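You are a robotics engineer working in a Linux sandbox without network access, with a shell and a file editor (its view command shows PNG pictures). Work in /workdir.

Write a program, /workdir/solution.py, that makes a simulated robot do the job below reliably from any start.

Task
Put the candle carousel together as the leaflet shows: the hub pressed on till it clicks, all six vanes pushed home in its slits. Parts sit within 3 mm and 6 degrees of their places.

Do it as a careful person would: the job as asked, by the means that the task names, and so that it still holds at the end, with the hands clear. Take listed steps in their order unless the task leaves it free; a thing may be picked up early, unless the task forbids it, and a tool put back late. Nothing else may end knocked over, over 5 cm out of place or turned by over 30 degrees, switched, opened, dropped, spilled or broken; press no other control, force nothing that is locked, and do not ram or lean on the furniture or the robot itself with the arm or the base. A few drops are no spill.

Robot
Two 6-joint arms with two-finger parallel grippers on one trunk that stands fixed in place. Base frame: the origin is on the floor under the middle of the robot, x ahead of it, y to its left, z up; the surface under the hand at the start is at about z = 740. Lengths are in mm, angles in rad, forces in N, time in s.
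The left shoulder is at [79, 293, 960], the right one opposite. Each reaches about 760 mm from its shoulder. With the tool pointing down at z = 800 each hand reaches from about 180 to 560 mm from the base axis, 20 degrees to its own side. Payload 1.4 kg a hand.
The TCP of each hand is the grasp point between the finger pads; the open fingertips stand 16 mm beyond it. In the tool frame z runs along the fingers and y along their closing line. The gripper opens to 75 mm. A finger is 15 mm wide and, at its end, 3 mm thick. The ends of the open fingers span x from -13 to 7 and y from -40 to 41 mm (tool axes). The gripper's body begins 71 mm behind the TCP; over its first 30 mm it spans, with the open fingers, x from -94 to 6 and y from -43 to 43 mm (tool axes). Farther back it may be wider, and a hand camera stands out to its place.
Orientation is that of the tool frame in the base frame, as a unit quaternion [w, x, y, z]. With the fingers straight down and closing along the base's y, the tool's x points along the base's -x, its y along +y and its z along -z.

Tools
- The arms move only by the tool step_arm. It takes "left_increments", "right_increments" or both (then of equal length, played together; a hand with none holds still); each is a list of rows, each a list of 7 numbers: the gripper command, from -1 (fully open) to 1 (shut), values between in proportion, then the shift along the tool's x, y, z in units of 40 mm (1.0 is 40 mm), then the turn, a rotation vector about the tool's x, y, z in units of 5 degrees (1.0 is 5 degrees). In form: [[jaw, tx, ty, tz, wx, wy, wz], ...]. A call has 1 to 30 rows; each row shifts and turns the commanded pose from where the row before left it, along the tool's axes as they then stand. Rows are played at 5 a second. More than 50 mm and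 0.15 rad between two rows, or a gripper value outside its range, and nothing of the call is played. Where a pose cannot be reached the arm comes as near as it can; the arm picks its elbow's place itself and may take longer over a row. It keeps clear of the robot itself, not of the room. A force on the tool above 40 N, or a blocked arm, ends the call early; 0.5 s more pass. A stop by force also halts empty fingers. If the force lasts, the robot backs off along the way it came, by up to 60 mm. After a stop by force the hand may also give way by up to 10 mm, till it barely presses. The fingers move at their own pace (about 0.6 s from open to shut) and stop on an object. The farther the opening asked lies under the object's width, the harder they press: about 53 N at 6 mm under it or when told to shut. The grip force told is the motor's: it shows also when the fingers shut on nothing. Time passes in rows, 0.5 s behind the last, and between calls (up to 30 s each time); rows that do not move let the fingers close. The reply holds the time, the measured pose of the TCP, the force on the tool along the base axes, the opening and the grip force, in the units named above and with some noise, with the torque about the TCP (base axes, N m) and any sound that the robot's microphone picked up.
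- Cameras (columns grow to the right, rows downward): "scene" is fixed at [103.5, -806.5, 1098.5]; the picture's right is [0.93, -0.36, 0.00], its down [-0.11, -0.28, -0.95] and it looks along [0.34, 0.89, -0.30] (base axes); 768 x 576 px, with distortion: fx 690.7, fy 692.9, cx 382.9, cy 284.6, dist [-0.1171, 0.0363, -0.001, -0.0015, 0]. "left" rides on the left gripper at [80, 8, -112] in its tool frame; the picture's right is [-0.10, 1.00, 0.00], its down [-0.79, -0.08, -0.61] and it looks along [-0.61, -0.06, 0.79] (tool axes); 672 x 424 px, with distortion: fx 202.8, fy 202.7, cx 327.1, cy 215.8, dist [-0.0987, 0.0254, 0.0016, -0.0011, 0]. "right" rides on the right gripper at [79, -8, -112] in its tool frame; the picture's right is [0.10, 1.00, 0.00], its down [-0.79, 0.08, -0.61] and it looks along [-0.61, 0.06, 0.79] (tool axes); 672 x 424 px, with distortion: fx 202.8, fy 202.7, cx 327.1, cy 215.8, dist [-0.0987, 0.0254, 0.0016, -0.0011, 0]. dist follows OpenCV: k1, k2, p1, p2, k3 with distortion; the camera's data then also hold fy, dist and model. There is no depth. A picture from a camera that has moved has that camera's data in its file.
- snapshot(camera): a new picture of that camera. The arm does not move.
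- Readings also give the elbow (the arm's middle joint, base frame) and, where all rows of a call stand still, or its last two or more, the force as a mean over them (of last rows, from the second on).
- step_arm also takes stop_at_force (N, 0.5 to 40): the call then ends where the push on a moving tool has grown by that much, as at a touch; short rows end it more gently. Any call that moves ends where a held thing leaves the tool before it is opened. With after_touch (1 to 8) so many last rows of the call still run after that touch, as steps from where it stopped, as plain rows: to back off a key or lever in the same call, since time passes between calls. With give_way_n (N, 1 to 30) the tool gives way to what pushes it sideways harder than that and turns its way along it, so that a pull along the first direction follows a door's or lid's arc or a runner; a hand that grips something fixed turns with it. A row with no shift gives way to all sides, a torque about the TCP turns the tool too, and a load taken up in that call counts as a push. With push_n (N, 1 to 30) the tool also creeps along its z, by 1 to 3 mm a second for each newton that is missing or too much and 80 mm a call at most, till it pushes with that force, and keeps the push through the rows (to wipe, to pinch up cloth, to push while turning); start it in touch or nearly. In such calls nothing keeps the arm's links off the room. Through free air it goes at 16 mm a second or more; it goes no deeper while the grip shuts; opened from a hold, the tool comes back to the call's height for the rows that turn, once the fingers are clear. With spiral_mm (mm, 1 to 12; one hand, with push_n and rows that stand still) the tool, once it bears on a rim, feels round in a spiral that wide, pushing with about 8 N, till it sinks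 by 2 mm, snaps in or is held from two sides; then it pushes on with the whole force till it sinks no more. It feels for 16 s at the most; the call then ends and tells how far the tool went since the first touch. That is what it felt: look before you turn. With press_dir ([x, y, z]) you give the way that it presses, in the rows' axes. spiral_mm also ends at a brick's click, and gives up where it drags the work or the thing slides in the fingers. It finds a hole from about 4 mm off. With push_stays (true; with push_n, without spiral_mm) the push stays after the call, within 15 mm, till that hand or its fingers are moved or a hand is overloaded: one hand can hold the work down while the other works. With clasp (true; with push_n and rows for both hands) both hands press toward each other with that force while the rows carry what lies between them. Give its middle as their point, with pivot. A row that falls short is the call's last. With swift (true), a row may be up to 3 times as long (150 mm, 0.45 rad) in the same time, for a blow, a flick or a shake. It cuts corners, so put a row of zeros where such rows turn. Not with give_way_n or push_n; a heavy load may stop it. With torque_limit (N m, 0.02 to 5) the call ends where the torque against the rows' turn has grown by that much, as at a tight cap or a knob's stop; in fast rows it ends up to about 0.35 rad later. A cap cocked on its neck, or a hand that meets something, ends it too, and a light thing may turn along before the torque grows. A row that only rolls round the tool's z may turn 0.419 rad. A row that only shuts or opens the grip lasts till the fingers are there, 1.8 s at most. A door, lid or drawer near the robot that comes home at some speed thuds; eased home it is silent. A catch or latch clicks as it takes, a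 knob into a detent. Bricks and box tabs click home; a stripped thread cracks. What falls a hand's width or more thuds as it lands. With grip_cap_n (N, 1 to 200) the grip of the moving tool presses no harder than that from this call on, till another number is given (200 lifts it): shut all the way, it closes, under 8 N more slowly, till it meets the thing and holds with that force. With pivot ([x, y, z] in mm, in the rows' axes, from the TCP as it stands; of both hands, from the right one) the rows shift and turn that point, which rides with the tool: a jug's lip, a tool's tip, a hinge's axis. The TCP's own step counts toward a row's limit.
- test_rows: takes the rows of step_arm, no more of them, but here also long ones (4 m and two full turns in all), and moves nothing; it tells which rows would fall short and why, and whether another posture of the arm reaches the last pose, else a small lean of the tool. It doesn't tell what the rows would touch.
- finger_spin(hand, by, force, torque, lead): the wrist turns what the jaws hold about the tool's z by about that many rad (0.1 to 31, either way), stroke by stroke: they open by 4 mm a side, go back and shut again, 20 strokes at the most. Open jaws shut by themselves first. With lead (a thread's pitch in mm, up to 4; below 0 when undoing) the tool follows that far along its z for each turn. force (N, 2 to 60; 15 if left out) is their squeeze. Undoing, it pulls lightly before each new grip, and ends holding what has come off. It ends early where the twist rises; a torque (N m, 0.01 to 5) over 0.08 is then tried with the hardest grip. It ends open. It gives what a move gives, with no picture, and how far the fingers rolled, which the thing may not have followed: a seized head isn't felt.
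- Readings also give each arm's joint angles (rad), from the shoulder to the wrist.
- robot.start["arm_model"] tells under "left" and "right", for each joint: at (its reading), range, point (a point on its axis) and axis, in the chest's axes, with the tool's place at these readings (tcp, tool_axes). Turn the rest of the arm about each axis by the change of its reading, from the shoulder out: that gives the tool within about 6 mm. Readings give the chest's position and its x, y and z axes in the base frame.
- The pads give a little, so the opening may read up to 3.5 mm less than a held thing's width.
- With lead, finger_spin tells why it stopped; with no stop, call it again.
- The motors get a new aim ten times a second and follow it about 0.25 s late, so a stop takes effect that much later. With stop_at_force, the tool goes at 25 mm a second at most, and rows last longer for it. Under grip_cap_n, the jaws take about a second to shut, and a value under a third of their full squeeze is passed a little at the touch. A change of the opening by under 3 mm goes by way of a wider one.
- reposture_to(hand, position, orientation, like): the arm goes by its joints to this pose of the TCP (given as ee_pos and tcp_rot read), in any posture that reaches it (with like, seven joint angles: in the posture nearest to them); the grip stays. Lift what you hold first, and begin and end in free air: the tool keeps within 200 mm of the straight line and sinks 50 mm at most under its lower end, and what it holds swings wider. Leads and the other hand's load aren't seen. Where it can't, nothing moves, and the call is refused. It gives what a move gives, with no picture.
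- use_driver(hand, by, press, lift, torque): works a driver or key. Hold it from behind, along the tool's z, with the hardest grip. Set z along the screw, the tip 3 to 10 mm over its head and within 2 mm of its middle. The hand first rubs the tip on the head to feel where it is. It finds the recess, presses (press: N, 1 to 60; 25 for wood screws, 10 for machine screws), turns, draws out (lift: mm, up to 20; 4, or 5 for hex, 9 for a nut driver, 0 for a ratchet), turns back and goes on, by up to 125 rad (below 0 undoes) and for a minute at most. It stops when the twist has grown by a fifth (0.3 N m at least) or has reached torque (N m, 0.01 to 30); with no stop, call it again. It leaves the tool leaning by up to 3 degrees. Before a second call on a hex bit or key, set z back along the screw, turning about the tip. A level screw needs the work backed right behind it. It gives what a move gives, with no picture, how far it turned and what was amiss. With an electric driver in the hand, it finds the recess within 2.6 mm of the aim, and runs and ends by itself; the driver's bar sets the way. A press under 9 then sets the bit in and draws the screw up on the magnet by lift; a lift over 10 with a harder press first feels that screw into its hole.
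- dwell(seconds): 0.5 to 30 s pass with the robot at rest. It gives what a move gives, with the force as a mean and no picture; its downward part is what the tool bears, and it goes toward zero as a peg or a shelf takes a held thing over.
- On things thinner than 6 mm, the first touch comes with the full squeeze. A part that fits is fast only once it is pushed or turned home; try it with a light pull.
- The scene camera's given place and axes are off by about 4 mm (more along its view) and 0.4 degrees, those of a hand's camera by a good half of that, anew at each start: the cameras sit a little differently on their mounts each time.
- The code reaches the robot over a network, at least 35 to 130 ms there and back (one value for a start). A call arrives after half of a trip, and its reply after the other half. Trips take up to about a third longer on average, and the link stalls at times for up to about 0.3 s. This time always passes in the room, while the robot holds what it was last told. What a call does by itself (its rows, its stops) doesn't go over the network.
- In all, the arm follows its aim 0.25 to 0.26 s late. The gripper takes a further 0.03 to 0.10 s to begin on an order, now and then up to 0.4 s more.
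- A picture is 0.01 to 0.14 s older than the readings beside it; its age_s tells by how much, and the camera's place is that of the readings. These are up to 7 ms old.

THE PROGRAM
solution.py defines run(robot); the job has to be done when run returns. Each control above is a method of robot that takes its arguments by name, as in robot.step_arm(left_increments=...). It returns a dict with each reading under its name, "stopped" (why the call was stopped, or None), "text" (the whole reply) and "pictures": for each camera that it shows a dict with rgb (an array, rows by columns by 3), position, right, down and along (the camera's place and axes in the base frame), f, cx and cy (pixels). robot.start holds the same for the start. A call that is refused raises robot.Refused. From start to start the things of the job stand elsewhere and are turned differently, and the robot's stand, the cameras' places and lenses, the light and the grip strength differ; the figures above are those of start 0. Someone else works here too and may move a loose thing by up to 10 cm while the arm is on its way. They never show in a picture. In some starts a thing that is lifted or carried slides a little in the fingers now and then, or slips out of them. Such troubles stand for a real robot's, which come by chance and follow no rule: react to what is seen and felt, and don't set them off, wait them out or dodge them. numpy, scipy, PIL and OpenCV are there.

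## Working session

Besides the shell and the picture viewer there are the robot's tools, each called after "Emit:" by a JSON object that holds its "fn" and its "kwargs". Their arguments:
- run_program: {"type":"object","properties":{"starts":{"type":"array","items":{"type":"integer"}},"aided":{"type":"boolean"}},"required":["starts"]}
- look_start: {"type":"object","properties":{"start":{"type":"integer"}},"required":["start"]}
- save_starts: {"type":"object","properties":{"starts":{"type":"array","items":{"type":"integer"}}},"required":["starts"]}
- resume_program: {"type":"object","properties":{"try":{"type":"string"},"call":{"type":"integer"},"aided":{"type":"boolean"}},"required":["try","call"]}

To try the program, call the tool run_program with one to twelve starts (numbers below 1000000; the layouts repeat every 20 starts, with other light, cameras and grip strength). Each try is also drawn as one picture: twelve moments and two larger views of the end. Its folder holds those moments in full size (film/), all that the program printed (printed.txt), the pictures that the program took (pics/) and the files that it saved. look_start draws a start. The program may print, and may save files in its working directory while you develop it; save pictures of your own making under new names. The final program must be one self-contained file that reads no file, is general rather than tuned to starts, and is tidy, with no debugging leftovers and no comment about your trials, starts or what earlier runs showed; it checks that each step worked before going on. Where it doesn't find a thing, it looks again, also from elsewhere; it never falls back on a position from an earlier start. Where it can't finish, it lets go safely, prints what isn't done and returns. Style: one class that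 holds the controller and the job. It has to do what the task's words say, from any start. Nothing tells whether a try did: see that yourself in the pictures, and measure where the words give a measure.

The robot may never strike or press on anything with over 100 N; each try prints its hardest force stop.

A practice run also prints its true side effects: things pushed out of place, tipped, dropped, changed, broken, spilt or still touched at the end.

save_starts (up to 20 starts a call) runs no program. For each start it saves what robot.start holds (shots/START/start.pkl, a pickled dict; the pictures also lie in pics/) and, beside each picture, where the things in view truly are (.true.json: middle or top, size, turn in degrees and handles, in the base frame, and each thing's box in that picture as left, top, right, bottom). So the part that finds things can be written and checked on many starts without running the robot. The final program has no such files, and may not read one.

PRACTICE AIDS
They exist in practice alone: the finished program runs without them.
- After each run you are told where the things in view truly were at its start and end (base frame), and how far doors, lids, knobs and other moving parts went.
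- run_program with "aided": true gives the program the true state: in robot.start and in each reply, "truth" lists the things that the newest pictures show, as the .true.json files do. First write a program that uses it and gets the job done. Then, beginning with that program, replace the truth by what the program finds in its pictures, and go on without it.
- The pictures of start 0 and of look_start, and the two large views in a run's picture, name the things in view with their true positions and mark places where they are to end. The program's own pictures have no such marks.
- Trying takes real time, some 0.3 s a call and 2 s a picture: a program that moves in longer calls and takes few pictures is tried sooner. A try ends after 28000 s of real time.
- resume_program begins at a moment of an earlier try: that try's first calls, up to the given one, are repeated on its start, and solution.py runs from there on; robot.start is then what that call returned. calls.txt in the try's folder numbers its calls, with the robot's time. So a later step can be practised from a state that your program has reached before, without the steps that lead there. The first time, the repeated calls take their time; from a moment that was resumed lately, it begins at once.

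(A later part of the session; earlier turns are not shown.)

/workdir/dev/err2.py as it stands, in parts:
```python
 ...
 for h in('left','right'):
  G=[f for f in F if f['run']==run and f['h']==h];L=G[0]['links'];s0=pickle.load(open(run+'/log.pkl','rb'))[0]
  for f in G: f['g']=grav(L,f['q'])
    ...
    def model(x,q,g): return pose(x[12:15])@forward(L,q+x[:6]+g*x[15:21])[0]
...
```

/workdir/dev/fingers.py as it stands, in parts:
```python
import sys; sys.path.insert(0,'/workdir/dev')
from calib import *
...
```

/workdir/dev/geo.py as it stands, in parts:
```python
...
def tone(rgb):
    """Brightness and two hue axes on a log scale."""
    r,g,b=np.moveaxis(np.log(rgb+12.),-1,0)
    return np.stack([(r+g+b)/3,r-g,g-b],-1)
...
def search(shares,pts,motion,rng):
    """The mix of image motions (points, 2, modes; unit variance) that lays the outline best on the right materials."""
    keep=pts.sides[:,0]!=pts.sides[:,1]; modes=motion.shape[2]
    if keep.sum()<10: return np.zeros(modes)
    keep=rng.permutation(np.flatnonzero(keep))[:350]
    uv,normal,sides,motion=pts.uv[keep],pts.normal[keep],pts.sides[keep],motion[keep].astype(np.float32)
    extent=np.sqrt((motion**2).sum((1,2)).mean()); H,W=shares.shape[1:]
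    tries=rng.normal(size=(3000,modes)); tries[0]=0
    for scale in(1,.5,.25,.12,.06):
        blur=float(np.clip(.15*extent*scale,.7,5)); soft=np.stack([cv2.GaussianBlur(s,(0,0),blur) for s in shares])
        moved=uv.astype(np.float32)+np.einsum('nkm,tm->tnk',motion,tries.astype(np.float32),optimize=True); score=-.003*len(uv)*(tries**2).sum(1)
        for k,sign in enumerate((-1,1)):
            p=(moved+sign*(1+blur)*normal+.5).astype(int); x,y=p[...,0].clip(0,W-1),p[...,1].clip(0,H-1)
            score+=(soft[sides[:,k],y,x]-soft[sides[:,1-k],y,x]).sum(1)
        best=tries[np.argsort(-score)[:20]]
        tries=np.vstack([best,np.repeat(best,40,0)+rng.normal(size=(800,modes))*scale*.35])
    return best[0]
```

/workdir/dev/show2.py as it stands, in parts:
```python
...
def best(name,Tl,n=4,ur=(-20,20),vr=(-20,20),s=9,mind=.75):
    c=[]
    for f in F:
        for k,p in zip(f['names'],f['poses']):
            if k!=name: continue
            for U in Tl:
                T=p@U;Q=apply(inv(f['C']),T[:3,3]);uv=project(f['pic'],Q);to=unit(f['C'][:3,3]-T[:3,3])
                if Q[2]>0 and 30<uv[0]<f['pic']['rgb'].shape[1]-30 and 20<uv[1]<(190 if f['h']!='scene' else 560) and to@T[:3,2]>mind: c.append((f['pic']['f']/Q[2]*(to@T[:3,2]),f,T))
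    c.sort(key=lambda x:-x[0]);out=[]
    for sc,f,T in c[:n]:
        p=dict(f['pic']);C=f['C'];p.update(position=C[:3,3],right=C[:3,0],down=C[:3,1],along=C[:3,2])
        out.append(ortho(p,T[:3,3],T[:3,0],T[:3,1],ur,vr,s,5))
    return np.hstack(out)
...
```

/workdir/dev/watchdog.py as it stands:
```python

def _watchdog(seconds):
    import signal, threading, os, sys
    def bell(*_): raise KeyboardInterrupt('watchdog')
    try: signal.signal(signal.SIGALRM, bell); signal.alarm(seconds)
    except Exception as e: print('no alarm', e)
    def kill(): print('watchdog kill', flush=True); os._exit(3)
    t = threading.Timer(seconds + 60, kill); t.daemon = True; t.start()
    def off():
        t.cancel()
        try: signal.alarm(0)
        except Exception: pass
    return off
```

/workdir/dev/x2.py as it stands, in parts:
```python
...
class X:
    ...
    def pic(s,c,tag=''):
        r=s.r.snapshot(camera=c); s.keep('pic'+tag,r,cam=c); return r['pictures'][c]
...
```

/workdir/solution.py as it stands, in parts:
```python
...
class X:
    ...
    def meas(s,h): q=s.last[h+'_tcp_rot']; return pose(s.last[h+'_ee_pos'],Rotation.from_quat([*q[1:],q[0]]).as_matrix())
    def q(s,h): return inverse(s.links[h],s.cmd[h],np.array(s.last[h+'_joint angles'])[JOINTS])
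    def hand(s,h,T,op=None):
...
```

View /workdir/v/m.png

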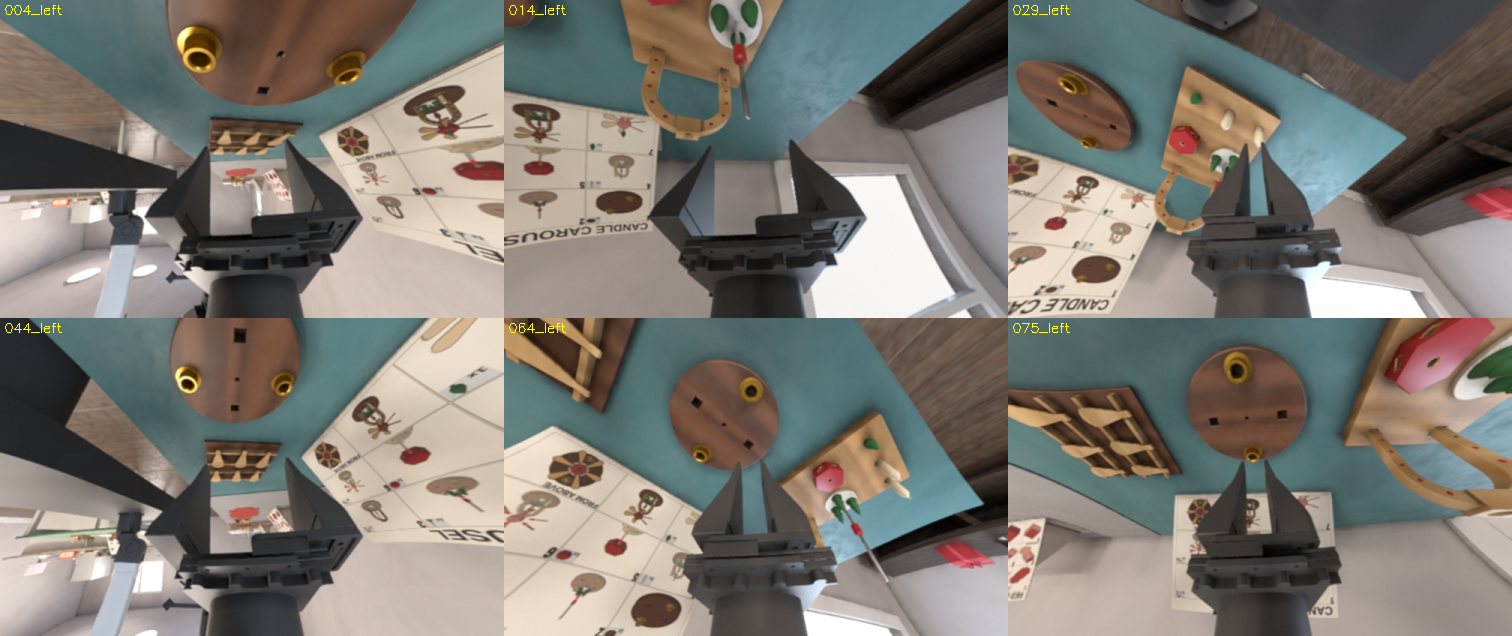

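```bash
mkdir -p /workdir/src && cd /workdir/src && cat > 1_geometry.py <<'E'
"""Puts the candle carousel together with two arms, guided by the hand cameras.

Every thing, hand and camera is a frame in one tree. A Kalman filter holds the frames' errors
and corrects them by laying the edges of a model of the scene on the edges in each picture.
Lengths are in mm, forces in N, joint angles in rad and all other angles in degrees.
"""
from types import SimpleNamespace

import cv2
import numpy as np
from scipy.spatial import ConvexHull
from scipy.spatial.transform import Rotation


# Poses

def pose(p=(0, 0, 0), R=None):
    T = np.eye(4)
    T[:3, 3] = p
    if R is not None:
        T[:3, :3] = R
    return T


def turn(vector):
    return Rotation.from_rotvec(vector).as_matrix()


def rotvec(R):
    return Rotation.from_matrix(R).as_rotvec()


def at(x, y, z):
    return pose((x, y, z))


def rx(angle):
    return pose(R=turn([np.radians(angle), 0, 0]))


def ry(angle):
    return pose(R=turn([0, np.radians(angle), 0]))


def rz(angle):
    return pose(R=turn([0, 0, np.radians(angle)]))


def inv(T):
    return pose(-T[:3, :3].T @ T[:3, 3], T[:3, :3].T)


def apply(T, points):
    return np.asarray(points, float) @ T[:3, :3].T + T[:3, 3]


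def length(v):
    return np.linalg.norm(v, axis=-1)


def unit(v):
    return v / np.maximum(length(v), 1e-9)[..., None]


def apart(T, U):
    """The distance and the angle between two poses."""
    return length(T[:3, 3] - U[:3, 3]), np.degrees(length(rotvec(T[:3, :3].T @ U[:3, :3])))


def between(T, U, share):
    return pose(T[:3, 3] + share * (U[:3, 3] - T[:3, 3]),
                T[:3, :3] @ turn(share * rotvec(T[:3, :3].T @ U[:3, :3])))


def aim(point, heading, lean):
    """A tool pose whose fingers point down, leaning toward a heading."""
    return pose(point) @ rz(heading) @ ry(180 - lean)


def bearing(v):
    return np.degrees(np.arctan2(v[1], v[0]))


# Arm kinematics

JOINTS = [0, 1, 3, 4, 5, 6]


def arm_links(model, chest):
    axes = unit(np.array(model['axis'])[JOINTS])
    axes_of_tool = Rotation.from_matrix(np.array(model['tool_axes']).T).as_matrix()
    return SimpleNamespace(rest=np.array(model['at'])[JOINTS], limits=np.array(model['range'])[JOINTS],
                           points=np.array(model['point'])[JOINTS] + chest, axes=axes,
                           cross=np.array([np.cross(np.eye(3), axis) for axis in axes]),
                           tool=pose(np.array(model['tcp']) + chest, axes_of_tool))


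def forward(links, q):
    """The tool's pose, and each joint's point and axis."""
    a = (q - links.rest)[:, None, None]
    turns = np.eye(3) + np.sin(a) * links.cross + (1 - np.cos(a)) * links.cross @ links.cross
    R, t, points, axes = np.eye(3), np.zeros(3), np.empty((6, 3)), np.empty((6, 3))
    for i in range(6):
        points[i], axes[i] = R @ links.points[i] + t, R @ links.axes[i]
        R = R @ turns[i]
        t = points[i] - R @ links.points[i]
    return pose(t, R) @ links.tool, points, axes


def inverse(links, T, seed):
    """The joint angles near a seed that give a tool pose, or None."""
    q = np.array(seed, float)
    for _ in range(30):
        now, points, axes = forward(links, q)
        miss = np.r_[T[:3, 3] - now[:3, 3], 200 * rotvec(T[:3, :3] @ now[:3, :3].T)]
        if np.abs(miss).max() < .01:
            return q
        J = np.c_[np.cross(axes, now[:3, 3] - points), 200 * axes].T
        step = np.linalg.solve(J.T @ J + 20 * np.eye(6), J.T @ miss)
        q += step * min(1, .4 / np.abs(step).max())
    return None


def slack(links, q):
    """How far a posture is from the joints' ends and from the stretched elbow (rad)."""
    return min((q - links.limits[:, 0]).min(), (links.limits[:, 1] - q).min(), q[2] - .45)


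# Shapes: unions of convex solids, each of one material

TABLE, WOOD, WALNUT, RED, GREEN, WHITE, BRASS, STEEL, HOLE, HAND, OTHER = range(11)
TABLE_TOP = 740


def box(x0, x1, y0, y1, z0, z1):
    return np.array([[x, y, z] for x in (x0, x1) for y in (y0, y1) for z in (z0, z1)], float)


def prism(corners, z0, z1):
    return np.array([[x, y, z] for z in (z0, z1) for x, y in corners], float)


def lathe(profile, sides=20):
    angles, swell = np.arange(sides) * 2 * np.pi / sides, 2 / (1 + np.cos(np.pi / sides))
    return np.array([[swell * r * np.cos(a), swell * r * np.sin(a), z] for r, z in profile for a in angles])


def shape(pieces, grain=4):
    """Planes, edges and points on the edges of a list of (corner points, material)."""
    solids, edges, offset = [], [], 0
    for k, (points, material) in enumerate(pieces):
        hull, centre = ConvexHull(points), (points.min(0) + points.max(0)) / 2
        solids.append((np.unique(hull.equations.round(6), axis=0), centre, length(points - centre).max(), material))
        normals = hull.equations[:, :3]
        for f, (corners, near) in enumerate(zip(hull.simplices + offset, hull.neighbors)):
            edges += [[corners[i - 1], corners[i - 2], k, *normals[f], *normals[g]]
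                      for i, g in enumerate(near) if f < g and normals[f] @ normals[g] < .99999]
        offset += len(points)
    edges, corners = np.array(edges), np.vstack([points for points, _ in pieces])
    starts, ends = corners[edges[:, 0].astype(int)], corners[edges[:, 1].astype(int)]
    skin = np.vstack([np.linspace(a, b, 2 + int(length(a - b) / grain)) for a, b in zip(starts, ends)])
    skin = skin[np.unique((skin / (.75 * grain)).round(), axis=0, return_index=True)[1]]
    centre = (corners.min(0) + corners.max(0)) / 2
    return SimpleNamespace(solids=solids, starts=starts, ends=ends, owner=edges[:, 2], skin=skin,
                           normals=(edges[:, 3:6], edges[:, 6:]), centre=centre, radius=length(corners - centre).max())


def slit(k):
    """The mouth of a slit in the hub's frame: x points out, y runs along the slit."""
    return rz(60 * k) @ at(24, 0, 12) @ rx(35)


def kit_shapes():
    """The parts and their holders, each with its foot at the origin (a vane: its middle)."""
    base = [(lathe([(81, 0), (85, 4), (85, 20.8)], 64), WALNUT), (lathe([(2.6, 20), (2.6, 20.85)], 12), HOLE)]
    arch = [(box(-13.5, 13.5, -9, 9, 127, 148), WOOD), (lathe([(5.5, 126.95), (5.5, 148.05)], 12), HOLE)]
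    dots = [(50, 37), (50, 62), (50, 87.2), (44, 111.2), (27.1, 129.5)]
    for s in (-1, 1):
        base.append((box(s * 43.8, s * 56.6, -6.4, 6.4, 20, 20.85), HOLE))
        base += [(lathe([(r, 20.8), (r, top)]) + [0, s * 64.5, 0], material)
                 for r, top, material in ((15.8, 22.9, BRASS), (11.7, 35.2, BRASS), (7.2, 35.25, HOLE))]
        arch += [(box(s * 42.3, s * 58, -5.8, 5.8, 12, 87.4), WOOD), (box(s * 44, s * 56, -5.6, 5.6, 0, 12), WOOD)]
        arch += [(np.array([[s * r * np.cos(a), y, 87.4 + r * np.sin(a)] for r in (42.3, 58) for y in (-5.8, 5.8)
                            for a in np.radians([13 * k, 13 * k + 13])]), WOOD) for k in range(6)]
        arch += [(apply(at(s * x, 0, z) @ rx(90), lathe([(2.5, -6.1), (2.5, 6.1)], 12)), RED) for x, z in dots]
    spindle = [(lathe([(2.4, 0), (2.4, 176)], 12), STEEL), (lathe([(34, 17.5), (34, 21.9)], 40), WHITE),
               (lathe([(3.5, 78.3), (6.7, 81.5), (6.7, 99.3), (3.5, 102.5)], 16), RED)]
    tiers = [(10.8, 21.9), (6.3, 36.1)], [(8.3, 36.1), (3.5, 49.5)], [(5.5, 49.5), (.3, 62.8)]
    spindle += [(apply(rz(120 * k) @ at(21, 0, 0), lathe(tier, 16)), GREEN) for k in range(3) for tier in tiers]
    hub = [(prism([apply(rz(30 + 60 * k), [27.7, 0, 0])[:2] for k in range(6)], 0, 24), RED),
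           (lathe([(3.1, -.05), (3.1, 24.05)], 12), HOLE)]
    hub += [(apply(slit(k) @ at(0, -.25, -.35), box(-1, .05, -6.6, 6.6, -3.7, 3.7)), HOLE) for k in range(6)]
    blade = [(-24.7, 4.8), (26, 16), (35.5, 14.5), (41.3, 7.7)]
    return dict(
        base=base, arch=arch, spindle=spindle, hub=hub,
        candle=[(lathe([(7, 0), (7, 56.5), (1.9, 64.5)]), WHITE)],
        finial=[(lathe([(5.7, 8), (8, 11.9), (8.3, 20.2), (5.8, 27.3), (.9, 38)]), GREEN)],
        vane=[(box(-39.8, -24.7, -4.8, 4.8, -2, 2), WOOD),
              (prism(blade + [(43.2, 0)] + [(x, -y) for x, y in blade], -2, 2), WOOD)],
        block=[(box(-85, 85, -120, 120, 0, 22), WOOD)],
        rest=[(box(-110, 110, -95, 95, 0, 7.8), WALNUT)]
        + [(box(x - 3.7, x + 3.7, -90, 90, 7.8, 20), WOOD) for x in (-82.4, -26.2, 26.2, 82.4)])


def robot_shapes():
    """Fingers and palm in the tool's frame, the limbs along z from their upper joint."""
    tip = [(6.3, 15.8, 0, 3), (-6.1, 15.8, 0, 3)]
    middle = [(5, -5.2, 0, 6.7), (-24.9, -5.2, .6, 6.7)]
    root = [(6.8, -55.8, 3.2, 25.4), (-48.8, -31.5, 2.4, 12), (-48.8, -55.8, 4.2, 20)]
    finger = [np.array([[x, y, z] for x, z, *ys in rows for y in ys]) for rows in (tip + middle, middle + root)]
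    finger += [np.array([[x, y, z] for y in (6, 14) for x, z in [(-48, -32), (-94, -56), (-94, -62), (-48, -62)]]),
               box(-48, 7, 0, 24, -68, -56)]
    palm = [box(-94, 7, -45, 45, -90, -64), lathe([(30, -200), (30, -90)], 12) + [-44, 0, 0],
            box(-96, -70, -20, 20, -200, -90)]
    pieces = dict(finger=finger, thumb=[points * [1, -1, 1] for points in finger], palm=palm,
                  lens=[box(-20, 75, -12, 12, -126, -114), box(72, 101, -20, 20, -135, -105)],
                  wrist=[lathe([(42, -35), (42, 100)], 8)], forearm=[lathe([(40, -35), (36, 270)], 8)],
                  upper=[lathe([(45, -40), (45, 300)], 8)])
    return {kind: [(points, HAND) for points in group] for kind, group in pieces.items()}


def room_shapes():
    """What the hands keep off, in the base frame: the table, the robot's stand, the room for the leaflet."""
    leaflet = [[x, y, z] for y in (-300, 400) for x, z in [(625, 740), (765, 1010), (900, 1010), (900, 740)]]
    return dict(table=[(box(180, 900, -800, 800, 700, TABLE_TOP), TABLE)],
                stand=[(box(-200, 140, -450, 450, 700, 905), OTHER)], leaflet=[(np.array(leaflet, float), OTHER)])


def gap(one, two, limit):
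    """The least distance between two placed shapes, if it is under the limit."""
    if length(apply(one.T, one.form.centre) - apply(two.T, two.form.centre)) > one.form.radius + two.form.radius + limit:
        return limit
    for a, b in ((one, two), (two, one)):
        points = apply(inv(a.T) @ b.T, b.form.skin)
        points = points[length(points - a.form.centre) < a.form.radius + max(limit, 0)]
        for planes, centre, radius, _ in a.form.solids if len(points) else ():
            near = points[((points - centre) ** 2).sum(1) < (radius + max(limit, 0)) ** 2]
            if len(near):
                limit = min(limit, (near @ planes[:, :3].T + planes[:, 3]).max(1).min())
    return limit


E
cat > 2_vision.py <<'E'
# Pictures

COLOURS = np.array([[78, 104, 105], [165, 127, 88], [90, 64, 50], [140, 50, 46], [48, 82, 52], [185, 175, 163],
                    [122, 92, 35], [115, 110, 105], [38, 22, 12], [55, 53, 51], [140, 132, 127]], float)
SPREADS = np.array([[.45, .13, .1], [.4, .1, .15], [.45, .17, .17], [.4, .35, .15], [.5, .25, .2], [.35, .07, .1],
                    [.6, .15, .45], [.6, .1, .12], [.5, .25, .3], [.4, .07, .08], [.9, .3, .25]])


def camera_pose(pic):
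    axes = np.array([pic['right'], pic['down'], pic['along']]).T
    return pose(pic['position'], Rotation.from_matrix(axes).as_matrix())


def project(pic, points):
    """The pixels of points given in the camera's frame."""
    z = np.maximum(points[..., 2], 1e-3)
    x, y = points[..., 0] / z, points[..., 1] / z
    k1, k2, p1, p2, k3 = map(float, pic['dist'])
    r = np.minimum(x * x + y * y, 100)
    gain = 1 + r * (k1 + r * (k2 + r * k3))
    return np.stack([pic['f'] * (x * gain + 2 * p1 * x * y + p2 * (r + 2 * x * x)) + pic['cx'],
                     pic['fy'] * (y * gain + p1 * (r + 2 * y * y) + 2 * p2 * x * y) + pic['cy']], -1)


def in_view(pic, points):
    uv, (height, width) = project(pic, points), pic['rgb'].shape[:2]
    return (points[..., 2] > .45 * length(points)) & (uv > 4).all(-1) & (uv < [width - 5, height - 5]).all(-1)


def cast(bodies, eye, rays):
    """What each unit ray from the eye meets first."""
    n = len(rays)
    hit = SimpleNamespace(depth=np.full(n, 1e5), body=np.full(n, -1), solid=np.full(n, -1),
                          material=np.full(n, OTHER), normal=np.zeros((n, 3)))
    for i, body in enumerate(bodies):
        origin, local = apply(inv(body.T), eye), rays @ body.T[:3, :3]

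        def passing(among, centre, radius):
            to = centre - origin
            return among[to @ to - np.maximum(local[among] @ to, 0) ** 2 < radius ** 2]

        some = passing(np.arange(n), body.form.centre, body.form.radius)
        for k, (planes, centre, radius, material) in enumerate(body.form.solids if len(some) else ()):
            near = passing(some, centre, radius)
            slope = local[near] @ planes[:, :3].T
            t = -(planes[:, :3] @ origin + planes[:, 3]) / np.where(np.abs(slope) < 1e-9, 1e-9, slope)
            enter = np.where(slope <= -1e-9, t, -1e9)
            depth = enter.max(1)
            first = (depth > 0) & (depth < np.where(slope > -1e-9, t, 1e9).min(1)) & (depth < hit.depth[near])
            near = near[first]
            hit.depth[near], hit.body[near], hit.solid[near], hit.material[near] = depth[first], i, k, material
            hit.normal[near] = planes[enter.argmax(1)[first], :3] @ body.T[:3, :3].T
    return hit


def outline(pic, camera, bodies, targets, spacing=2.5):
    """Points on the visible edges of the target bodies, with the materials on either side."""
    eye, back, rows = camera[:3, 3], inv(camera), [np.zeros((0, 8))]
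    for i in targets:
        form, T = bodies[i].form, bodies[i].T
        A, B = apply(T, form.starts), apply(T, form.ends)
        one, two = (((apply(inv(T), eye) - form.starts) * normals).sum(1) > 0 for normals in form.normals)
        sharp = (form.normals[0] * form.normals[1]).sum(1) < .8
        ahead = np.maximum(apply(back, A)[:, 2], apply(back, B)[:, 2]) > 20
        edges = np.flatnonzero(((one != two) | (one & two & sharp)) & ahead)
        marks = np.r_[0, np.cumsum(pic['f'] * length(unit(A[edges] - eye) - unit(B[edges] - eye)) + 1e-6)]
        steps = np.arange(spacing / 2, marks[-1], spacing)
        k = np.searchsorted(marks, steps) - 1
        share, edges = (steps - marks[k]) / (marks[k + 1] - marks[k]), edges[k]
        way = B[edges] - A[edges]
        rows.append(np.c_[np.full(len(edges), i), form.owner[edges], A[edges] + share[:, None] * way, unit(way)])
    rows = np.vstack(rows)
    rows = rows[in_view(pic, apply(back, rows[:, 2:5]))]
    X, way = rows[:, 2:5], rows[:, 5:]
    far = length(X - eye)
    across = unit(np.cross(way, X - eye)) * (.5 * far / pic['f'])[:, None]
    a, b = (cast(bodies, eye, unit(X + s * across - eye)) for s in (-1, 1))
    own_a, own_b = ((hit.body == rows[:, 0]) & (hit.solid == rows[:, 1]) for hit in (a, b))
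    keep = (own_a | own_b) & (own_a | (a.depth > far - 3)) & (own_b | (b.depth > far - 3))
    keep &= (a.material != b.material) | (np.abs(a.depth - b.depth) > 8) | ((a.normal * b.normal).sum(1) < .8)
    uv = project(pic, apply(back, X))
    normal = unit(project(pic, apply(back, X + .1 * way)) - uv)[:, ::-1] * [-1, 1]
    normal *= np.sign(((project(pic, apply(back, X + across)) - uv) * normal).sum(1))[:, None]
    return SimpleNamespace(frame=np.array([body.frame for body in bodies])[rows[keep, 0].astype(int)], X=X[keep],
                           uv=uv[keep], normal=normal[keep], sides=np.c_[a.material, b.material][keep])


def tone(rgb):
    """Brightness and two hue axes on a log scale."""
    r, g, b = np.moveaxis(np.log(rgb + 12.), -1, 0)
    return np.stack([(r + g + b) / 3, r - g, g - b], -1)


def likeness(shade, material):
    """How well tones fit a material, from 0 to 1."""
    return 1 / (1 + (((shade - tone(COLOURS)[material]) / SPREADS[material]) ** 2).sum(-1) / 6) ** 2


def classify(image):
    """For each material, its share in explaining each pixel's colour."""
    shade = tone(image)
    fit = np.stack([likeness(shade, m) ** 2 / SPREADS[m].prod() for m in range(len(COLOURS))])
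    return (fit / fit.sum(0)).astype(np.float32)


def steps_across(image, edge, reach):
    """The likeliest colour steps along each edge point's normal: their offsets (px) and weights."""
    t = np.arange(-reach - 3, reach + 3.1, .5)
    grid = (edge.uv[:, None] + t[None, :, None] * edge.normal[:, None]).astype(np.float32)
    line = cv2.remap(image, grid[..., 0], grid[..., 1], cv2.INTER_CUBIC, borderMode=cv2.BORDER_REPLICATE).clip(0, 255)
    step = line[:, 6:-4] - line[:, 4:-6] + line[:, 7:-3] - line[:, 3:-7]
    grey = step.mean(-1, keepdims=True)
    size = np.sqrt(grey[..., 0] ** 2 + 2 * ((step - grey) ** 2).sum(-1)) / 3
    shade = tone(line)
    before, after, a, b = shade[:, 1:-9], shade[:, 9:-1], edge.sides[:, :1], edge.sides[:, 1:]
    fit, swapped = likeness(before, a) * likeness(after, b), likeness(before, b) * likeness(after, a)
    weight = np.sqrt(fit) * fit / (fit + swapped) * size ** 2 / (size ** 2 + 25)
    left, middle, right = size[:, :-2], size[:, 1:-1], size[:, 2:]
    weight = np.where((middle >= left) & (middle > right), weight[:, 1:-1], 0)
    offset = np.where(weight > 0, t[6:-6] + .25 * (left - right) / np.minimum(left - 2 * middle + right, -1e-6), 0)
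    best = np.argsort(-weight, axis=1)[:, :4]
    return np.take_along_axis(offset, best, 1), np.take_along_axis(weight, best, 1)


def coarse_match(shares, edge, modes, rng):
    """The mix of image motions (points, 2, modes; unit variance) that best parts the right materials."""
    keep = rng.permutation(np.flatnonzero(edge.sides[:, 0] != edge.sides[:, 1]))[:350]
    if len(keep) < 10:
        return np.zeros(modes.shape[2])
    uv, normal, sides, modes = edge.uv[keep], edge.normal[keep], edge.sides[keep], modes[keep]
    extent, (height, width) = np.sqrt((modes ** 2).sum((1, 2)).mean()), shares.shape[1:]
    tries = np.vstack([np.zeros(modes.shape[2]), rng.normal(size=(3000, modes.shape[2]))])
    for scale in (1, .5, .25, .12, .06):
        blur = float(np.clip(.15 * extent * scale, .7, 5))
        soft = np.stack([cv2.GaussianBlur(share, (0, 0), blur) for share in shares])
        moved = uv + np.einsum('nkm,tm->tnk', modes, tries, optimize=True)
        score = -.003 * len(uv) * (tries ** 2).sum(1)
        for k, sign in enumerate((-1, 1)):
            p = (moved + sign * (1 + blur) * normal + .5).astype(int)
            x, y = p[..., 0].clip(0, width - 1), p[..., 1].clip(0, height - 1)
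            score += (soft[sides[:, k], y, x] - soft[sides[:, 1 - k], y, x]).sum(1)
        best = tries[np.argsort(-score)[:20]]
        tries = np.vstack([best, np.repeat(best, 40, 0) + rng.normal(size=(800, best.shape[1])) * scale * .35])
    return best[0]


def scan(pic, camera, shares, probes, materials, rng):
    """The places (x, y, heading) where points of given materials fit a picture best, the best first."""
    weights = 1 / np.sqrt(np.bincount(materials)[materials])
    back, (height, width) = inv(camera).astype(np.float32), shares.shape[1:]
    probes = probes.astype(np.float32)

    def merit(places, soft):
        x, y, heading = places.astype(np.float32).T[..., None]
        c, s = np.cos(np.radians(heading)), np.sin(np.radians(heading))
        world = np.stack([x + c * probes[:, 0] - s * probes[:, 1], y + s * probes[:, 0] + c * probes[:, 1],
                          probes[:, 2] + 0 * x], -1)
        uv = project(pic, world @ back[:3, :3].T + back[:3, 3]) + 1.5
        u, v = uv[..., 0].clip(0, width + 1).astype(int), uv[..., 1].clip(0, height + 1).astype(int)
        return soft[materials, v, u] @ weights

    places = rng.uniform([220, -520, -180], [680, 560, 180], (30000, 3))
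    for blur, count, spread in ((3, 300, 8), (2, 150, 4), (1, 60, 2), (1, 60, 0)):
        soft = [np.pad(cv2.GaussianBlur(share + .2 * shares[HAND], (0, 0), blur), 1, constant_values=.2)
                for share in shares]
        merits = np.concatenate([merit(some, np.stack(soft)) for some in np.array_split(places, 15)])
        best = places[np.argsort(-merits)[:count]]
        places = np.vstack([best, np.repeat(best, 20, 0) + rng.normal(size=(20 * count, 3)) * spread])
    return best


E
```

```text
(no output)
```

```bash
cd /workdir/src && cat > 3_kit.py <<'E'
# The kit

SIDES = ('left', 'right')
HOLDERS = ('base', 'block', 'rest')
VANES = [f'vane {k + 1}' for k in range(6)]
PARTS = ['spindle', 'arch', 'candle 1', 'candle 2', 'hub', *VANES, 'finial']
FRAMES = [*HOLDERS, *PARTS] + [side + piece for side in SIDES for piece in (' shift', ' joints', '', ' camera')]
SPAN = {name: slice(6 * i, 6 * i + 6) for i, name in enumerate(FRAMES)}
UNITS = np.repeat([1, np.pi / 180], 3)

# Where each part lies in its holder.
HOMES = {'spindle': ('block', -40, 15, 6), 'arch': ('block', 0, 95, 10), 'candle 1': ('block', -60, -85, 8),
         'candle 2': ('block', -3, -85, 8), 'hub': ('block', 50, 0, 22), 'finial': ('block', 55, -85, 14),
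         **{name: ('rest', (-56.4, 51.6)[k // 3], 63.5 * (k % 3 - 1), 22) for k, name in enumerate(VANES)}}


def kind(side, play, folds, holds, out, tip, depth, force):
    """A kind of part.

    side: the hand for it; play: how loosely it lies in its holder (mm, degrees); folds: in how many turns
    about its z it is the same; holds: (tool pose on the part, width, cost); out: the way it comes out of its
    seat; tip: the point that enters first; depth: how far that goes in; force: the hardest push it may need.
    """
    return SimpleNamespace(side=side, play=play, turns=[rz(360 * k / folds) for k in range(folds)], holds=holds,
                           out=np.array(out, float), tip=np.array(tip, float), depth=depth, force=force)


UP = (0, 0, 1)
KINDS = dict(
    spindle=kind('left', (.5, .5, .2, 1.2, 1.2, 3), 24,
                 [(aim((0, 0, z), 0, lean), 5, z / 200 + lean / 200) for z in (130, 145, 160) for lean in (20, 30, 40)],
                 UP, (0, 0, 0), 16, 8),
    arch=kind('left', (.7, .7, .2, 1.5, .5, .7), 2,
              [(aim((x, 0, 72), 90, lean), 16, abs(lean - 50) / 100) for x in (-50, 50) for lean in (40, 50, 60)],
              UP, (0, 0, 0), 12, 14),
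    candle=kind('left', (.7, .7, .2, 2, 2, 0), 24,
                [(aim((0, 0, 46), 0, lean), 14, lean / 100) for lean in (15, 25, 35, 45, 55)], UP, (0, 0, 0), 14, 12),
    hub=kind('left', (2, 2, .2, .2, .2, 3), 6,
             [(aim((0, 0, 21), 30, lean), 48, lean / 40) for lean in (10, 15, 20, 25, 30, 40)], UP, (0, 0, 0), 16, 30),
    finial=kind('left', (.7, .7, .2, 2, 2, 0), 24,
                [(aim((0, 0, 26), 0, lean) @ at(0, 0, -2), 16, lean / 100) for lean in (15, 25, 35)],
                UP, (0, 0, 0), 8, 12),
    vane=kind('right', (1.5, 2, .1, .2, .2, 2.5), 1,
              [(rx(roll) @ aim((19, 0, 0), 180, lean) @ at(0, 0, -10), 32, abs(lean) / 60 + abs(roll) / 15)
               for lean in (-10, 0, 10, 20) for roll in (0, 6, 12)], (1, 0, 0), (-40, 0, 0), 15, 12))


def kind_of(name):
    return KINDS[name.split()[0]]


class Trouble(Exception):
    """A step has not worked."""


E
cat > 4_state.py <<'E'
class Carousel:
    """The controller and the job."""

    def __init__(self, robot):
        self.robot, self.now, self.rng = robot, dict(robot.start), np.random.default_rng(0)
        self.forms = {name: shape(pieces) for name, pieces in {**kit_shapes(), **robot_shapes()}.items()}
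        self.room = [SimpleNamespace(form=shape(pieces, 100), T=np.eye(4), frame=name)
                     for name, pieces in room_shapes().items()]
        self.tree, self.mean, self.cov = {}, np.zeros(6 * len(FRAMES)), np.zeros((6 * len(FRAMES),) * 2)
        self.arms, self.seats, self.clicks = {}, {}, 0
        for side in SIDES:
            self.add_arm(side)
        for name, (holder, *point) in HOMES.items():
            self.hang(name, holder, at(*point), kind_of(name).play)

    def add_arm(self, side):
        """An arm truly stands at its readings plus unknown joint offsets, shifted so as to be right mid-table."""
        links = arm_links(self.now['arm_model'][side], np.array([0, 0, 960.]))
        self.arms[side] = SimpleNamespace(links=links, q=links.rest, command=links.rest, jaw=-1., adrift=False,
                                          way=np.zeros(6), sag=np.zeros(6), stick=STICKING.copy())
        self.hang(side + ' shift', None, np.eye(4), (4, 4, 4, 0, 0, 0))
        self.hang(side + ' joints', side + ' shift', None, np.zeros(6))
        self.hang(side, side + ' joints', np.eye(4), WANDER)
        self.hang(side + ' camera', side, inv(links.tool) @ camera_pose(self.now['pictures'][side]),
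                  (2, 2, 2, .25, .25, .25))
        _, points, axes = forward(links, links.rest)
        effect = np.zeros((len(self.mean), 6))
        effect[SPAN[side + ' joints']] = np.eye(6)
        effect[SPAN[side + ' shift']][:3] = -np.cross(axes, links.tool[:3, 3] - [0, 0, 80] - points).T
        self.cov += effect * np.radians([.7, 1, 1.2, 4, 3, 2]) ** 2 @ effect.T

    # The tree of frames and its filter

    def hang(self, name, parent, local, spread):
        """Makes a frame the child of another, with a fresh uncertainty."""
        self.tree[name] = parent, local
        self.mean[SPAN[name]] = self.cov[SPAN[name]] = self.cov[:, SPAN[name]] = 0
        self.doubt(name, spread)

    def doubt(self, name, spread):
        self.cov[SPAN[name], SPAN[name]] += np.diag((UNITS * spread) ** 2)

    def belief(self):
        return dict(self.tree), self.mean.copy(), self.cov.copy()

    def revert(self, belief):
        self.tree, self.mean, self.cov = dict(belief[0]), belief[1].copy(), belief[2].copy()

    def lineage(self, name):
        """A frame and those it rides on; a holder that is not yet found ends the list without a None."""
        return [name] + self.lineage(self.tree[name][0]) if name in self.tree else [name]

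    def known(self):
        return [name for name in [*HOLDERS, *PARTS] if self.lineage(name)[-1] is None]

    def riders(self, frame):
        return [name for name in self.known() if frame in self.lineage(name)]

    def error(self, name):
        x = self.mean[SPAN[name]]
        return pose(x[:3], turn(x[3:]))

    def chain(self, name):
        """A frame's pose, and the twist that each number of the state gives it."""
        if name is None:
            return np.eye(4), np.zeros((6, len(self.mean)))
        (parent, local), span = self.tree[name], SPAN[name]
        T, twists = self.chain(parent)
        if local is None:
            arm = self.arms[name.split()[0]]
            tool, points, axes = forward(arm.links, arm.q + self.mean[span])
            twists[:, span] = np.c_[np.cross(apply(T, points), axes), axes].T
            return T @ tool, twists
        axes, T = (T @ local)[:3, :3].T, T @ local @ self.error(name)
        twists[:, span] = np.block([[axes, 0 * axes], [np.cross(T[:3, 3], axes), axes]]).T
        return T, twists

    def where(self, name, frame=None):
        return inv(self.chain(frame)[0]) @ self.chain(name)[0]

    def limbs(self, side, q, opening):
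        """The bodies of an arm at given readings."""
        flange, points, axes = forward(self.arms[side].links, q + self.mean[SPAN[side + ' joints']])
        shift = self.error(side + ' shift')
        tool = shift @ flange @ self.error(side)
        placed = dict(finger=tool @ at(0, opening / 2, 0), thumb=tool @ at(0, -opening / 2, 0), palm=tool, lens=tool)
        for i, name in enumerate(('upper', 'forearm', 'wrist'), 1):
            along = unit(points[i + 1] - points[i])
            placed[name] = shift @ pose(points[i], np.c_[np.cross(axes[i], along), axes[i], along])
        return [SimpleNamespace(form=self.forms[name], T=T, frame=side if i < 2 else side + ' arm')
                for i, (name, T) in enumerate(placed.items())]

    def body(self, name, T):
        return SimpleNamespace(form=self.forms[name.split()[0]], T=T, frame=name)

    def bodies(self):
        arms = [limb for side in SIDES for limb in self.limbs(side, self.arms[side].q, self.now[side + '_opening'])]
        return [self.body(name, self.where(name)) for name in self.known()] + self.room + arms

    def read_joints(self, side, q):
        """Takes new readings; what was learnt of the tool's small error fades as it moves away."""
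        arm, span = self.arms[side], SPAN[side]
        distance, angle = apart(forward(arm.links, arm.q)[0], forward(arm.links, q)[0])
        keep = np.exp(-(distance + 2.5 * angle) / 400)
        self.mean[span] *= keep
        self.cov[span] *= keep
        self.cov[:, span] *= keep
        self.doubt(side, WANDER * np.sqrt(1 - keep ** 2))
        arm.q = q

    # Seeing

    def snap(self, side):
        pic, arm = self.robot.snapshot(camera=side)['pictures'][side], self.arms[side]
        q = inverse(arm.links, camera_pose(pic) @ inv(self.tree[side + ' camera'][1]), arm.q)
        self.read_joints(side, arm.q if q is None else q)
        return self.prepare(pic, side)

    @staticmethod
    def prepare(pic, side):
        image = cv2.GaussianBlur(pic['rgb'].astype(np.float32), (0, 0), .6)
        return {**pic, 'camera': side + ' camera', 'image': image, 'shares': classify(image)}

    def image_motion(self, pic, frames, X):
        """How points that ride on frames move in a picture with each number of the state."""
        camera, own = self.chain(pic['camera'])
        Q = apply(inv(camera), X)
        slope = np.stack([project(pic, Q + 1e-3 * e) - project(pic, Q) for e in np.eye(3)], -1) @ camera[:3, :3].T * 1e3
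        slope = np.concatenate([slope, np.cross(X[:, None], slope)], -1)
        motion = np.zeros((len(X), 2, len(self.mean)))
        for name in set(frames):
            motion[frames == name] = slope[frames == name] @ (self.chain(name)[1] - own)
        return motion

    def edges(self, pic, names):
        bodies = self.bodies()
        edge = outline(pic, self.where(pic['camera']), bodies, [i for i, b in enumerate(bodies) if b.frame in names])
        edge.motion = self.image_motion(pic, edge.frame, edge.X)
        edge.slope = np.einsum('nk,nks->ns', edge.normal, edge.motion)
        edge.doubt = np.sqrt(np.abs(((edge.slope @ self.cov) * edge.slope).sum(1)))
        return edge

    def fit(self, pic, names):
        """Corrects the state by the named frames' edges. Tells for each how many points show and how they match."""
        prior, edge, identity = self.mean.copy(), self.edges(pic, names), np.eye(len(self.mean))
        if len(edge.X) >= 10 and np.percentile(edge.doubt, 85) > 2.5:
            values, vectors = np.linalg.eigh(self.cov)
            root = vectors * np.sqrt(values.clip(0))
            moves = edge.motion.reshape(-1, len(prior)) @ root
            modes = root @ np.linalg.eigh(moves.T @ moves)[1][:, -7:]
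            self.mean += modes @ coarse_match(pic['shares'], edge, edge.motion @ modes, self.rng)
            edge = self.edges(pic, names)
        for last, scales in enumerate(((1, .8, .6, .5, .4), (.35, .25, .15, 0))):
            edge = self.edges(pic, names) if last else edge
            if len(edge.X) < 10:
                self.mean = prior
                return {}
            gates, start = np.minimum(1.3 * edge.doubt, 3), self.mean.copy()
            offsets, weights = steps_across(pic['image'], edge, np.ceil(2.5 * max(1, scales[0] * gates.max())))
            _, which, counts = np.unique(edge.frame, return_inverse=True, return_counts=True)
            for scale in scales:
                gate, shift = np.maximum(scale * gates, .7), edge.slope @ (self.mean - start)
                odds = weights * np.exp(-.5 * ((offsets - shift[:, None]) / gate[:, None]) ** 2)
                seen = (odds * offsets).sum(1) / (odds.sum(1) + 1e-12)
                match = odds.sum(1) / (odds.sum(1) + .05)
                weighted = edge.slope.T * (match / (2 * gate ** 2 * (1 + counts[which] / 100)))
                after = np.linalg.solve(identity + self.cov @ weighted @ edge.slope, self.cov)
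                self.mean = prior + after @ weighted @ (seen + edge.slope @ (start - prior))
        self.cov = (after + after.T) / 2
        telling = edge.sides[:, 0] != edge.sides[:, 1]
        return {name: ((telling & (edge.frame == name)).sum(), match[telling & (edge.frame == name)].mean())
                for name in set(edge.frame[telling])}

    @staticmethod
    def quality(matches):
        counts, scores = np.array([*matches.values(), (20, 0)]).T
        return counts @ scores / counts.sum()

    def study(self, pic):
        """Learns from a picture. Tells which things show where they are believed to be, and which should but don't."""
        before = self.belief()
        matches = self.fit(pic, self.known())
        lost = {name for name, (count, score) in matches.items() if count >= 20 and score < MATCH}
        if lost:
            self.revert(before)
            matches = self.fit(pic, set(self.known()) - lost)
        return {name for name, (count, score) in matches.items() if count >= 12 and score >= MATCH}, lost

    def look(self, side, *needed):
        """Looks with a hand's camera. A needed thing that has shifted is sought close by."""
        pic = self.snap(side)
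        seen, lost = self.study(pic)
        for name in needed:
            if name in lost:
                before = self.belief()
                self.doubt(name, (12, 12, 0, 0, 0, 8) if name in HOLDERS else (4, 4, 4, 6, 6, 6))
                if self.fit(pic, self.riders(name)).get(name, (0, 0))[1] < MATCH + .1:
                    self.revert(before)
                    raise Trouble(f'the {name} is not where it was')
                seen.add(name)
        return seen

    def find(self, pic, name):
        """Searches a whole picture for a holder with all that it carries."""
        before, best = self.belief(), (MATCH + .1, None)
        self.hang(name, None, at(0, 0, TABLE_TOP), np.zeros(6))
        group, eye = [self.body(rider, self.where(rider)) for rider in self.riders(name)], np.array([0, 0, 9000.])
        size = np.abs(group[0].form.skin).max(0) + 14
        rays = unit(np.c_[self.rng.uniform(-size, size, (6000, 3))[:, :2], np.full(6000, TABLE_TOP)] - eye)
        hit = cast(group, eye, rays)
        materials = np.where(hit.body < 0, TABLE, hit.material)
        probes = eye + rays * np.minimum(hit.depth, (TABLE_TOP - eye[2]) / rays[:, 2])[:, None]
        some = np.concatenate([np.flatnonzero(materials == m)[:int(1.5 * (materials == m).sum() ** .5)]
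                               for m in set(materials)])
        x, y, heading = scan(pic, self.where(pic['camera']), pic['shares'], probes[some], materials[some], self.rng)[0]
        for flip in (0, 180):
            self.revert(before)
            self.hang(name, None, at(x, y, TABLE_TOP) @ rz(heading + flip), (100, 100, 0, 0, 0, 30))
            corners = apply(self.where(name), box(-60, 60, -60, 60, 20, 20))
            pins = self.image_motion(pic, np.array([name] * 8), corners).reshape(16, -1)
            self.cov -= self.cov @ pins.T @ np.linalg.solve(pins @ self.cov @ pins.T + 150 * np.eye(16), pins @ self.cov)
            best = max(best, (self.quality(self.fit(pic, self.riders(name))), self.belief()), key=lambda b: b[0])
        self.revert(best[1] or before)
        return best[1] is not None

E
python3 - <<'E'
p='/workdir/src/3_kit.py'; s=open(p).read()
s=s.replace('''UNITS = np.repeat([1, np.pi / 180], 3)
''','''UNITS = np.repeat([1, np.pi / 180], 3)

WANDER = np.array([1.2, 1.2, 1.2, .25, .25, .25])       # the tool's error that joint offsets don't explain
STIFFNESS = np.array([300, 400, 300, 15, 17, 10]) * 1e3  # of the joints, N mm per rad
STICKING = np.array([1, 3, 2, 3.5, 3.5, 4]) / 1e3        # how far friction keeps a joint behind its command
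MATCH = .3                                               # the share of its edges that shows a thing to be there
''')
open(p,'w').write(s)
E
cat > /workdir/dev/build.py <<'E'
import glob,sys,os
# build.py [script.py]  -> solution.py ; with a script: dev build with hooks
src=''.join(open(f).read() for f in sorted(glob.glob('/workdir/src/*.py')))
open('/workdir/dev/sol.py','w').write(src)
if len(sys.argv)>1:
    if sys.argv[1]=='lib': sys.exit()
    src+=open('/workdir/dev/watchdog.py').read()+open('/workdir/dev/hooks.py').read()
    for a in sys.argv[1:]: src+='\n'+(open(a).read() if os.path.exists(a) else a)+'\n'
open('/workdir/solution.py','w').write(src)
E
cat > /workdir/dev/t1.py <<'E'
import sys,pickle,time; sys.path.insert(0,'/workdir/dev')
from sol import *
np.set_printoptions(precision=1,suppress=True,linewidth=190)
HALF=dict(base=18,spindle=88,arch=74,finial=19,candle=32,vane=0,hub=12,block=11,rest=10)
run=sys.argv[1]; L=pickle.load(open(run+'/log.pkl','rb'))
truth={t['name'].split()[-1]:at(*t['centre'])@rz(t['yaw'])@at(0,0,-HALF[t['name'].split()[-1]]) for t in L[0]['truth'] if t['name'].split()[-1] in HOLDERS}
class R: start=L[0]
t=time.time(); c=Carousel(R); print('init',time.time()-t)
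for s in SIDES:
    pic=c.prepare(L[0]['pictures'][s],s); print(c.fit(pic,[s]),c.mean[SPAN[s+' camera']]/UNITS)
def err(): return ' '.join(f"{n} {np.r_[c.where(n)[:2,3]-truth[n][:2,3],(bearing((inv(truth[n])@c.where(n))[:,0])+180)%360-180]}" for n in HOLDERS if n in c.tree)
for s,n in(('left','block'),('left','base'),('right','rest'),('right','base')):
    if n in c.tree: continue
    t=time.time(); pic=c.prepare(L[0]['pictures'][s],s); print(s,n,c.find(pic,n),round(time.time()-t,1),err())
for d in L[1:]:
    c.now.update({k:v for k,v in d.items() if 'opening' in k})
    for s in SIDES: c.read_joints(s,np.array(d[s+'_joint angles'])[JOINTS])
    if d.get('cam') in SIDES:
        s=d['cam']; R.snapshot=lambda camera:d; t=time.time(); pic=c.snap(s)
        for n in HOLDERS:
            if n not in c.tree: print('find',n,c.find(pic,n))
        b=c.belief(); m=c.fit(pic,c.known()); c.revert(b); t=time.time(); seen,lost=c.study(pic)
        print(s[0],round(time.time()-t,1),' '.join(f"{n[:2]}{n[-1] if ' ' in n else ''}:{k}/{v*100:.0f}" for n,(k,v) in sorted(m.items()) if k>=12),[str(x) for x in lost] or '')
print(err(),*[np.degrees(c.mean[SPAN[s+' joints']]) for s in SIDES],*[c.mean[SPAN[s+' camera']]/UNITS for s in SIDES])
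E
cd /workdir; python3 dev/build.py lib; timeout 500 python3 dev/t1.py runs/003_start13 2>&1 | cut -c1-200 | awk 'NR<=14||NR%3==0||/^base/'
```

```text
init 0.1849992275238037
{np.str_('left'): (np.int64(195), np.float64(0.6719917203029532))} [ 1.1 -0.4 -0.9  0.1  0.1  0.1]
{np.str_('right'): (np.int64(198), np.float64(0.699333254519479))} [ 2.3 -2.3  0.5  0.   0.2  0.1]
left block True 2.3 block [  0.5 -16.4   1.3]
left base True 1.6 base [   5.7  -18.  -179. ] block [  0.7 -16.2   1.3]
right rest True 1.8 base [   5.7  -18.  -179. ] block [  0.7 -16.2   1.3] rest [ 42.2   5.  -91.3]
l 1.6 ar:107/92 ba:297/92 bl:92/91 hu:85/86 re:156/25 sp:44/88 va2:13/22 va4:17/22 ['rest']
l 0.8 ar:176/24 ba:79/5 bl:125/40 hu:86/10 re:13/6 sp:246/13 ['arch', 'base', 'spindle', 'hub']
l 0.3 ar:78/91 ba:265/87 bl:66/93 hu:36/89 re:194/22 va4:16/40 va5:14/63 ['rest']
l 0.2 ar:139/86 ba:195/88 bl:208/92 ca1:28/92 ca2:29/92 fi:21/93 hu:82/85 re:65/33 sp:198/89 
l 0.1 ar:164/88 ba:38/87 bl:116/93 ca1:12/92 hu:69/68 sp:187/88 
l 0.2 ar:139/23 ba:214/16 bl:61/15 hu:34/17 re:241/20 va2:14/30 va4:23/22 va5:20/25 va6:18/35 ['vane 5', 'block', 'vane 4', 'arch', 'base', 'hub', 'rest']
l 0.3 ar:152/30 ba:155/23 bl:53/54 hu:13/17 re:252/23 va1:13/12 va2:16/22 va3:12/5 va4:24/32 va5:19/32 va6:18/45 ['base', 'rest']
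l 0.2 ba:281/86 re:185/29 va4:12/45 va5:16/45 ['rest']
l 0.4 ar:157/87 ba:228/89 bl:120/93 fi:13/92 hu:69/84 re:165/19 sp:173/89 va4:12/37 va5:13/41 ['rest']
l 0.1 ar:183/88 bl:124/93 ca1:18/87 ca2:13/91 hu:67/87 sp:187/90 
l 0.3 ar:65/90 ba:294/89 bl:82/88 hu:47/79 re:184/25 va4:17/48 va5:18/52 va6:12/36 ['rest']
l 0.2 ar:119/90 ba:86/85 bl:166/93 ca1:21/70 ca2:19/84 fi:17/92 hu:75/88 sp:198/87 
l 0.3 ar:85/90 ba:262/91 bl:56/92 hu:33/81 re:212/25 va2:12/37 va4:16/45 va5:13/56 ['rest']
l 0.1 ba:339/86 re:141/31 va5:13/63 va6:16/29 
l 0.3 ar:19/87 ba:263/88 bl:78/90 fi:15/91 hu:52/77 re:75/26 va6:14/34 ['rest']
r 0.6 ar:115/17 ba:254/8 bl:65/11 hu:50/4 re:431/19 sp:89/15 va2:15/3 va3:14/2 va4:24/8 va5:24/11 va6:24/25 ['vane 5', 'rest', 'block', 'vane 4', 'arch', 'spindle', 'base', 'vane 6', 'hub']
r 0.3 ar:79/25 ba:299/9 bl:122/13 ca1:21/12 ca2:22/16 fi:17/8 hu:72/10 re:149/11 sp:74/6 va4:19/21 ['candle 2', 'rest', 'block', 'arch', 'candle 1', 'spindle', 'base', 'hub']
r 0.2 ar:23/14 ba:172/9 bl:35/16 hu:33/8 re:310/16 sp:66/21 va1:22/15 va2:33/4 va3:41/4 va4:29/20 va5:48/25 va6:54/18 ['vane 1', 'vane 5', 'base', 'rest', 'vane 4', 'block', 'arch', 'spindle', 'vane 3
r 0.2 ar:13/29 ba:236/8 bl:76/6 ca2:14/9 fi:12/5 hu:44/27 re:99/9 sp:60/19 va4:29/16 ['rest', 'block', 'vane 4', 'spindle', 'base', 'hub']
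r 0.2 ar:89/28 ba:160/9 bl:119/6 ca1:13/10 ca2:17/21 fi:18/5 hu:67/9 sp:130/20 ['block', 'arch', 'spindle', 'base', 'hub']
r 0.2 ba:152/10 bl:25/10 hu:31/16 re:247/11 sp:36/20 va1:19/13 va2:33/12 va3:37/8 va4:33/41 va5:39/29 va6:43/17 ['vane 5', 'base', 'rest', 'block', 'spindle', 'vane 3', 'vane 2', 'vane 6', 'hub']
r 0.3 ar:16/21 ba:195/13 bl:36/9 fi:12/13 hu:18/16 re:257/14 va1:15/4 va2:17/1 va4:34/17 va5:38/26 va6:33/21 ['vane 5', 'block', 'vane 4', 'base', 'vane 6', 'rest']
r 0.2 ar:91/28 ba:247/7 bl:119/9 ca1:15/9 ca2:16/4 fi:19/14 hu:71/10 sp:103/16 ['block', 'arch', 'spindle', 'base', 'hub']
base [  5.7 -19.  179.8] block [  4.6 -18.5   0.3] rest [ 49.5  -6.2 -93.3] [-0.3  0.  -0.1  7.7  1.9 -1.5] [-0.2 -0.4  0.7 -4.1 -5.7  1.5] [ 1.  -0.5 -1.3  0.1  0.2  0.1] [ 2.4 -2.6  0.6 -0.1  0.2  0
```

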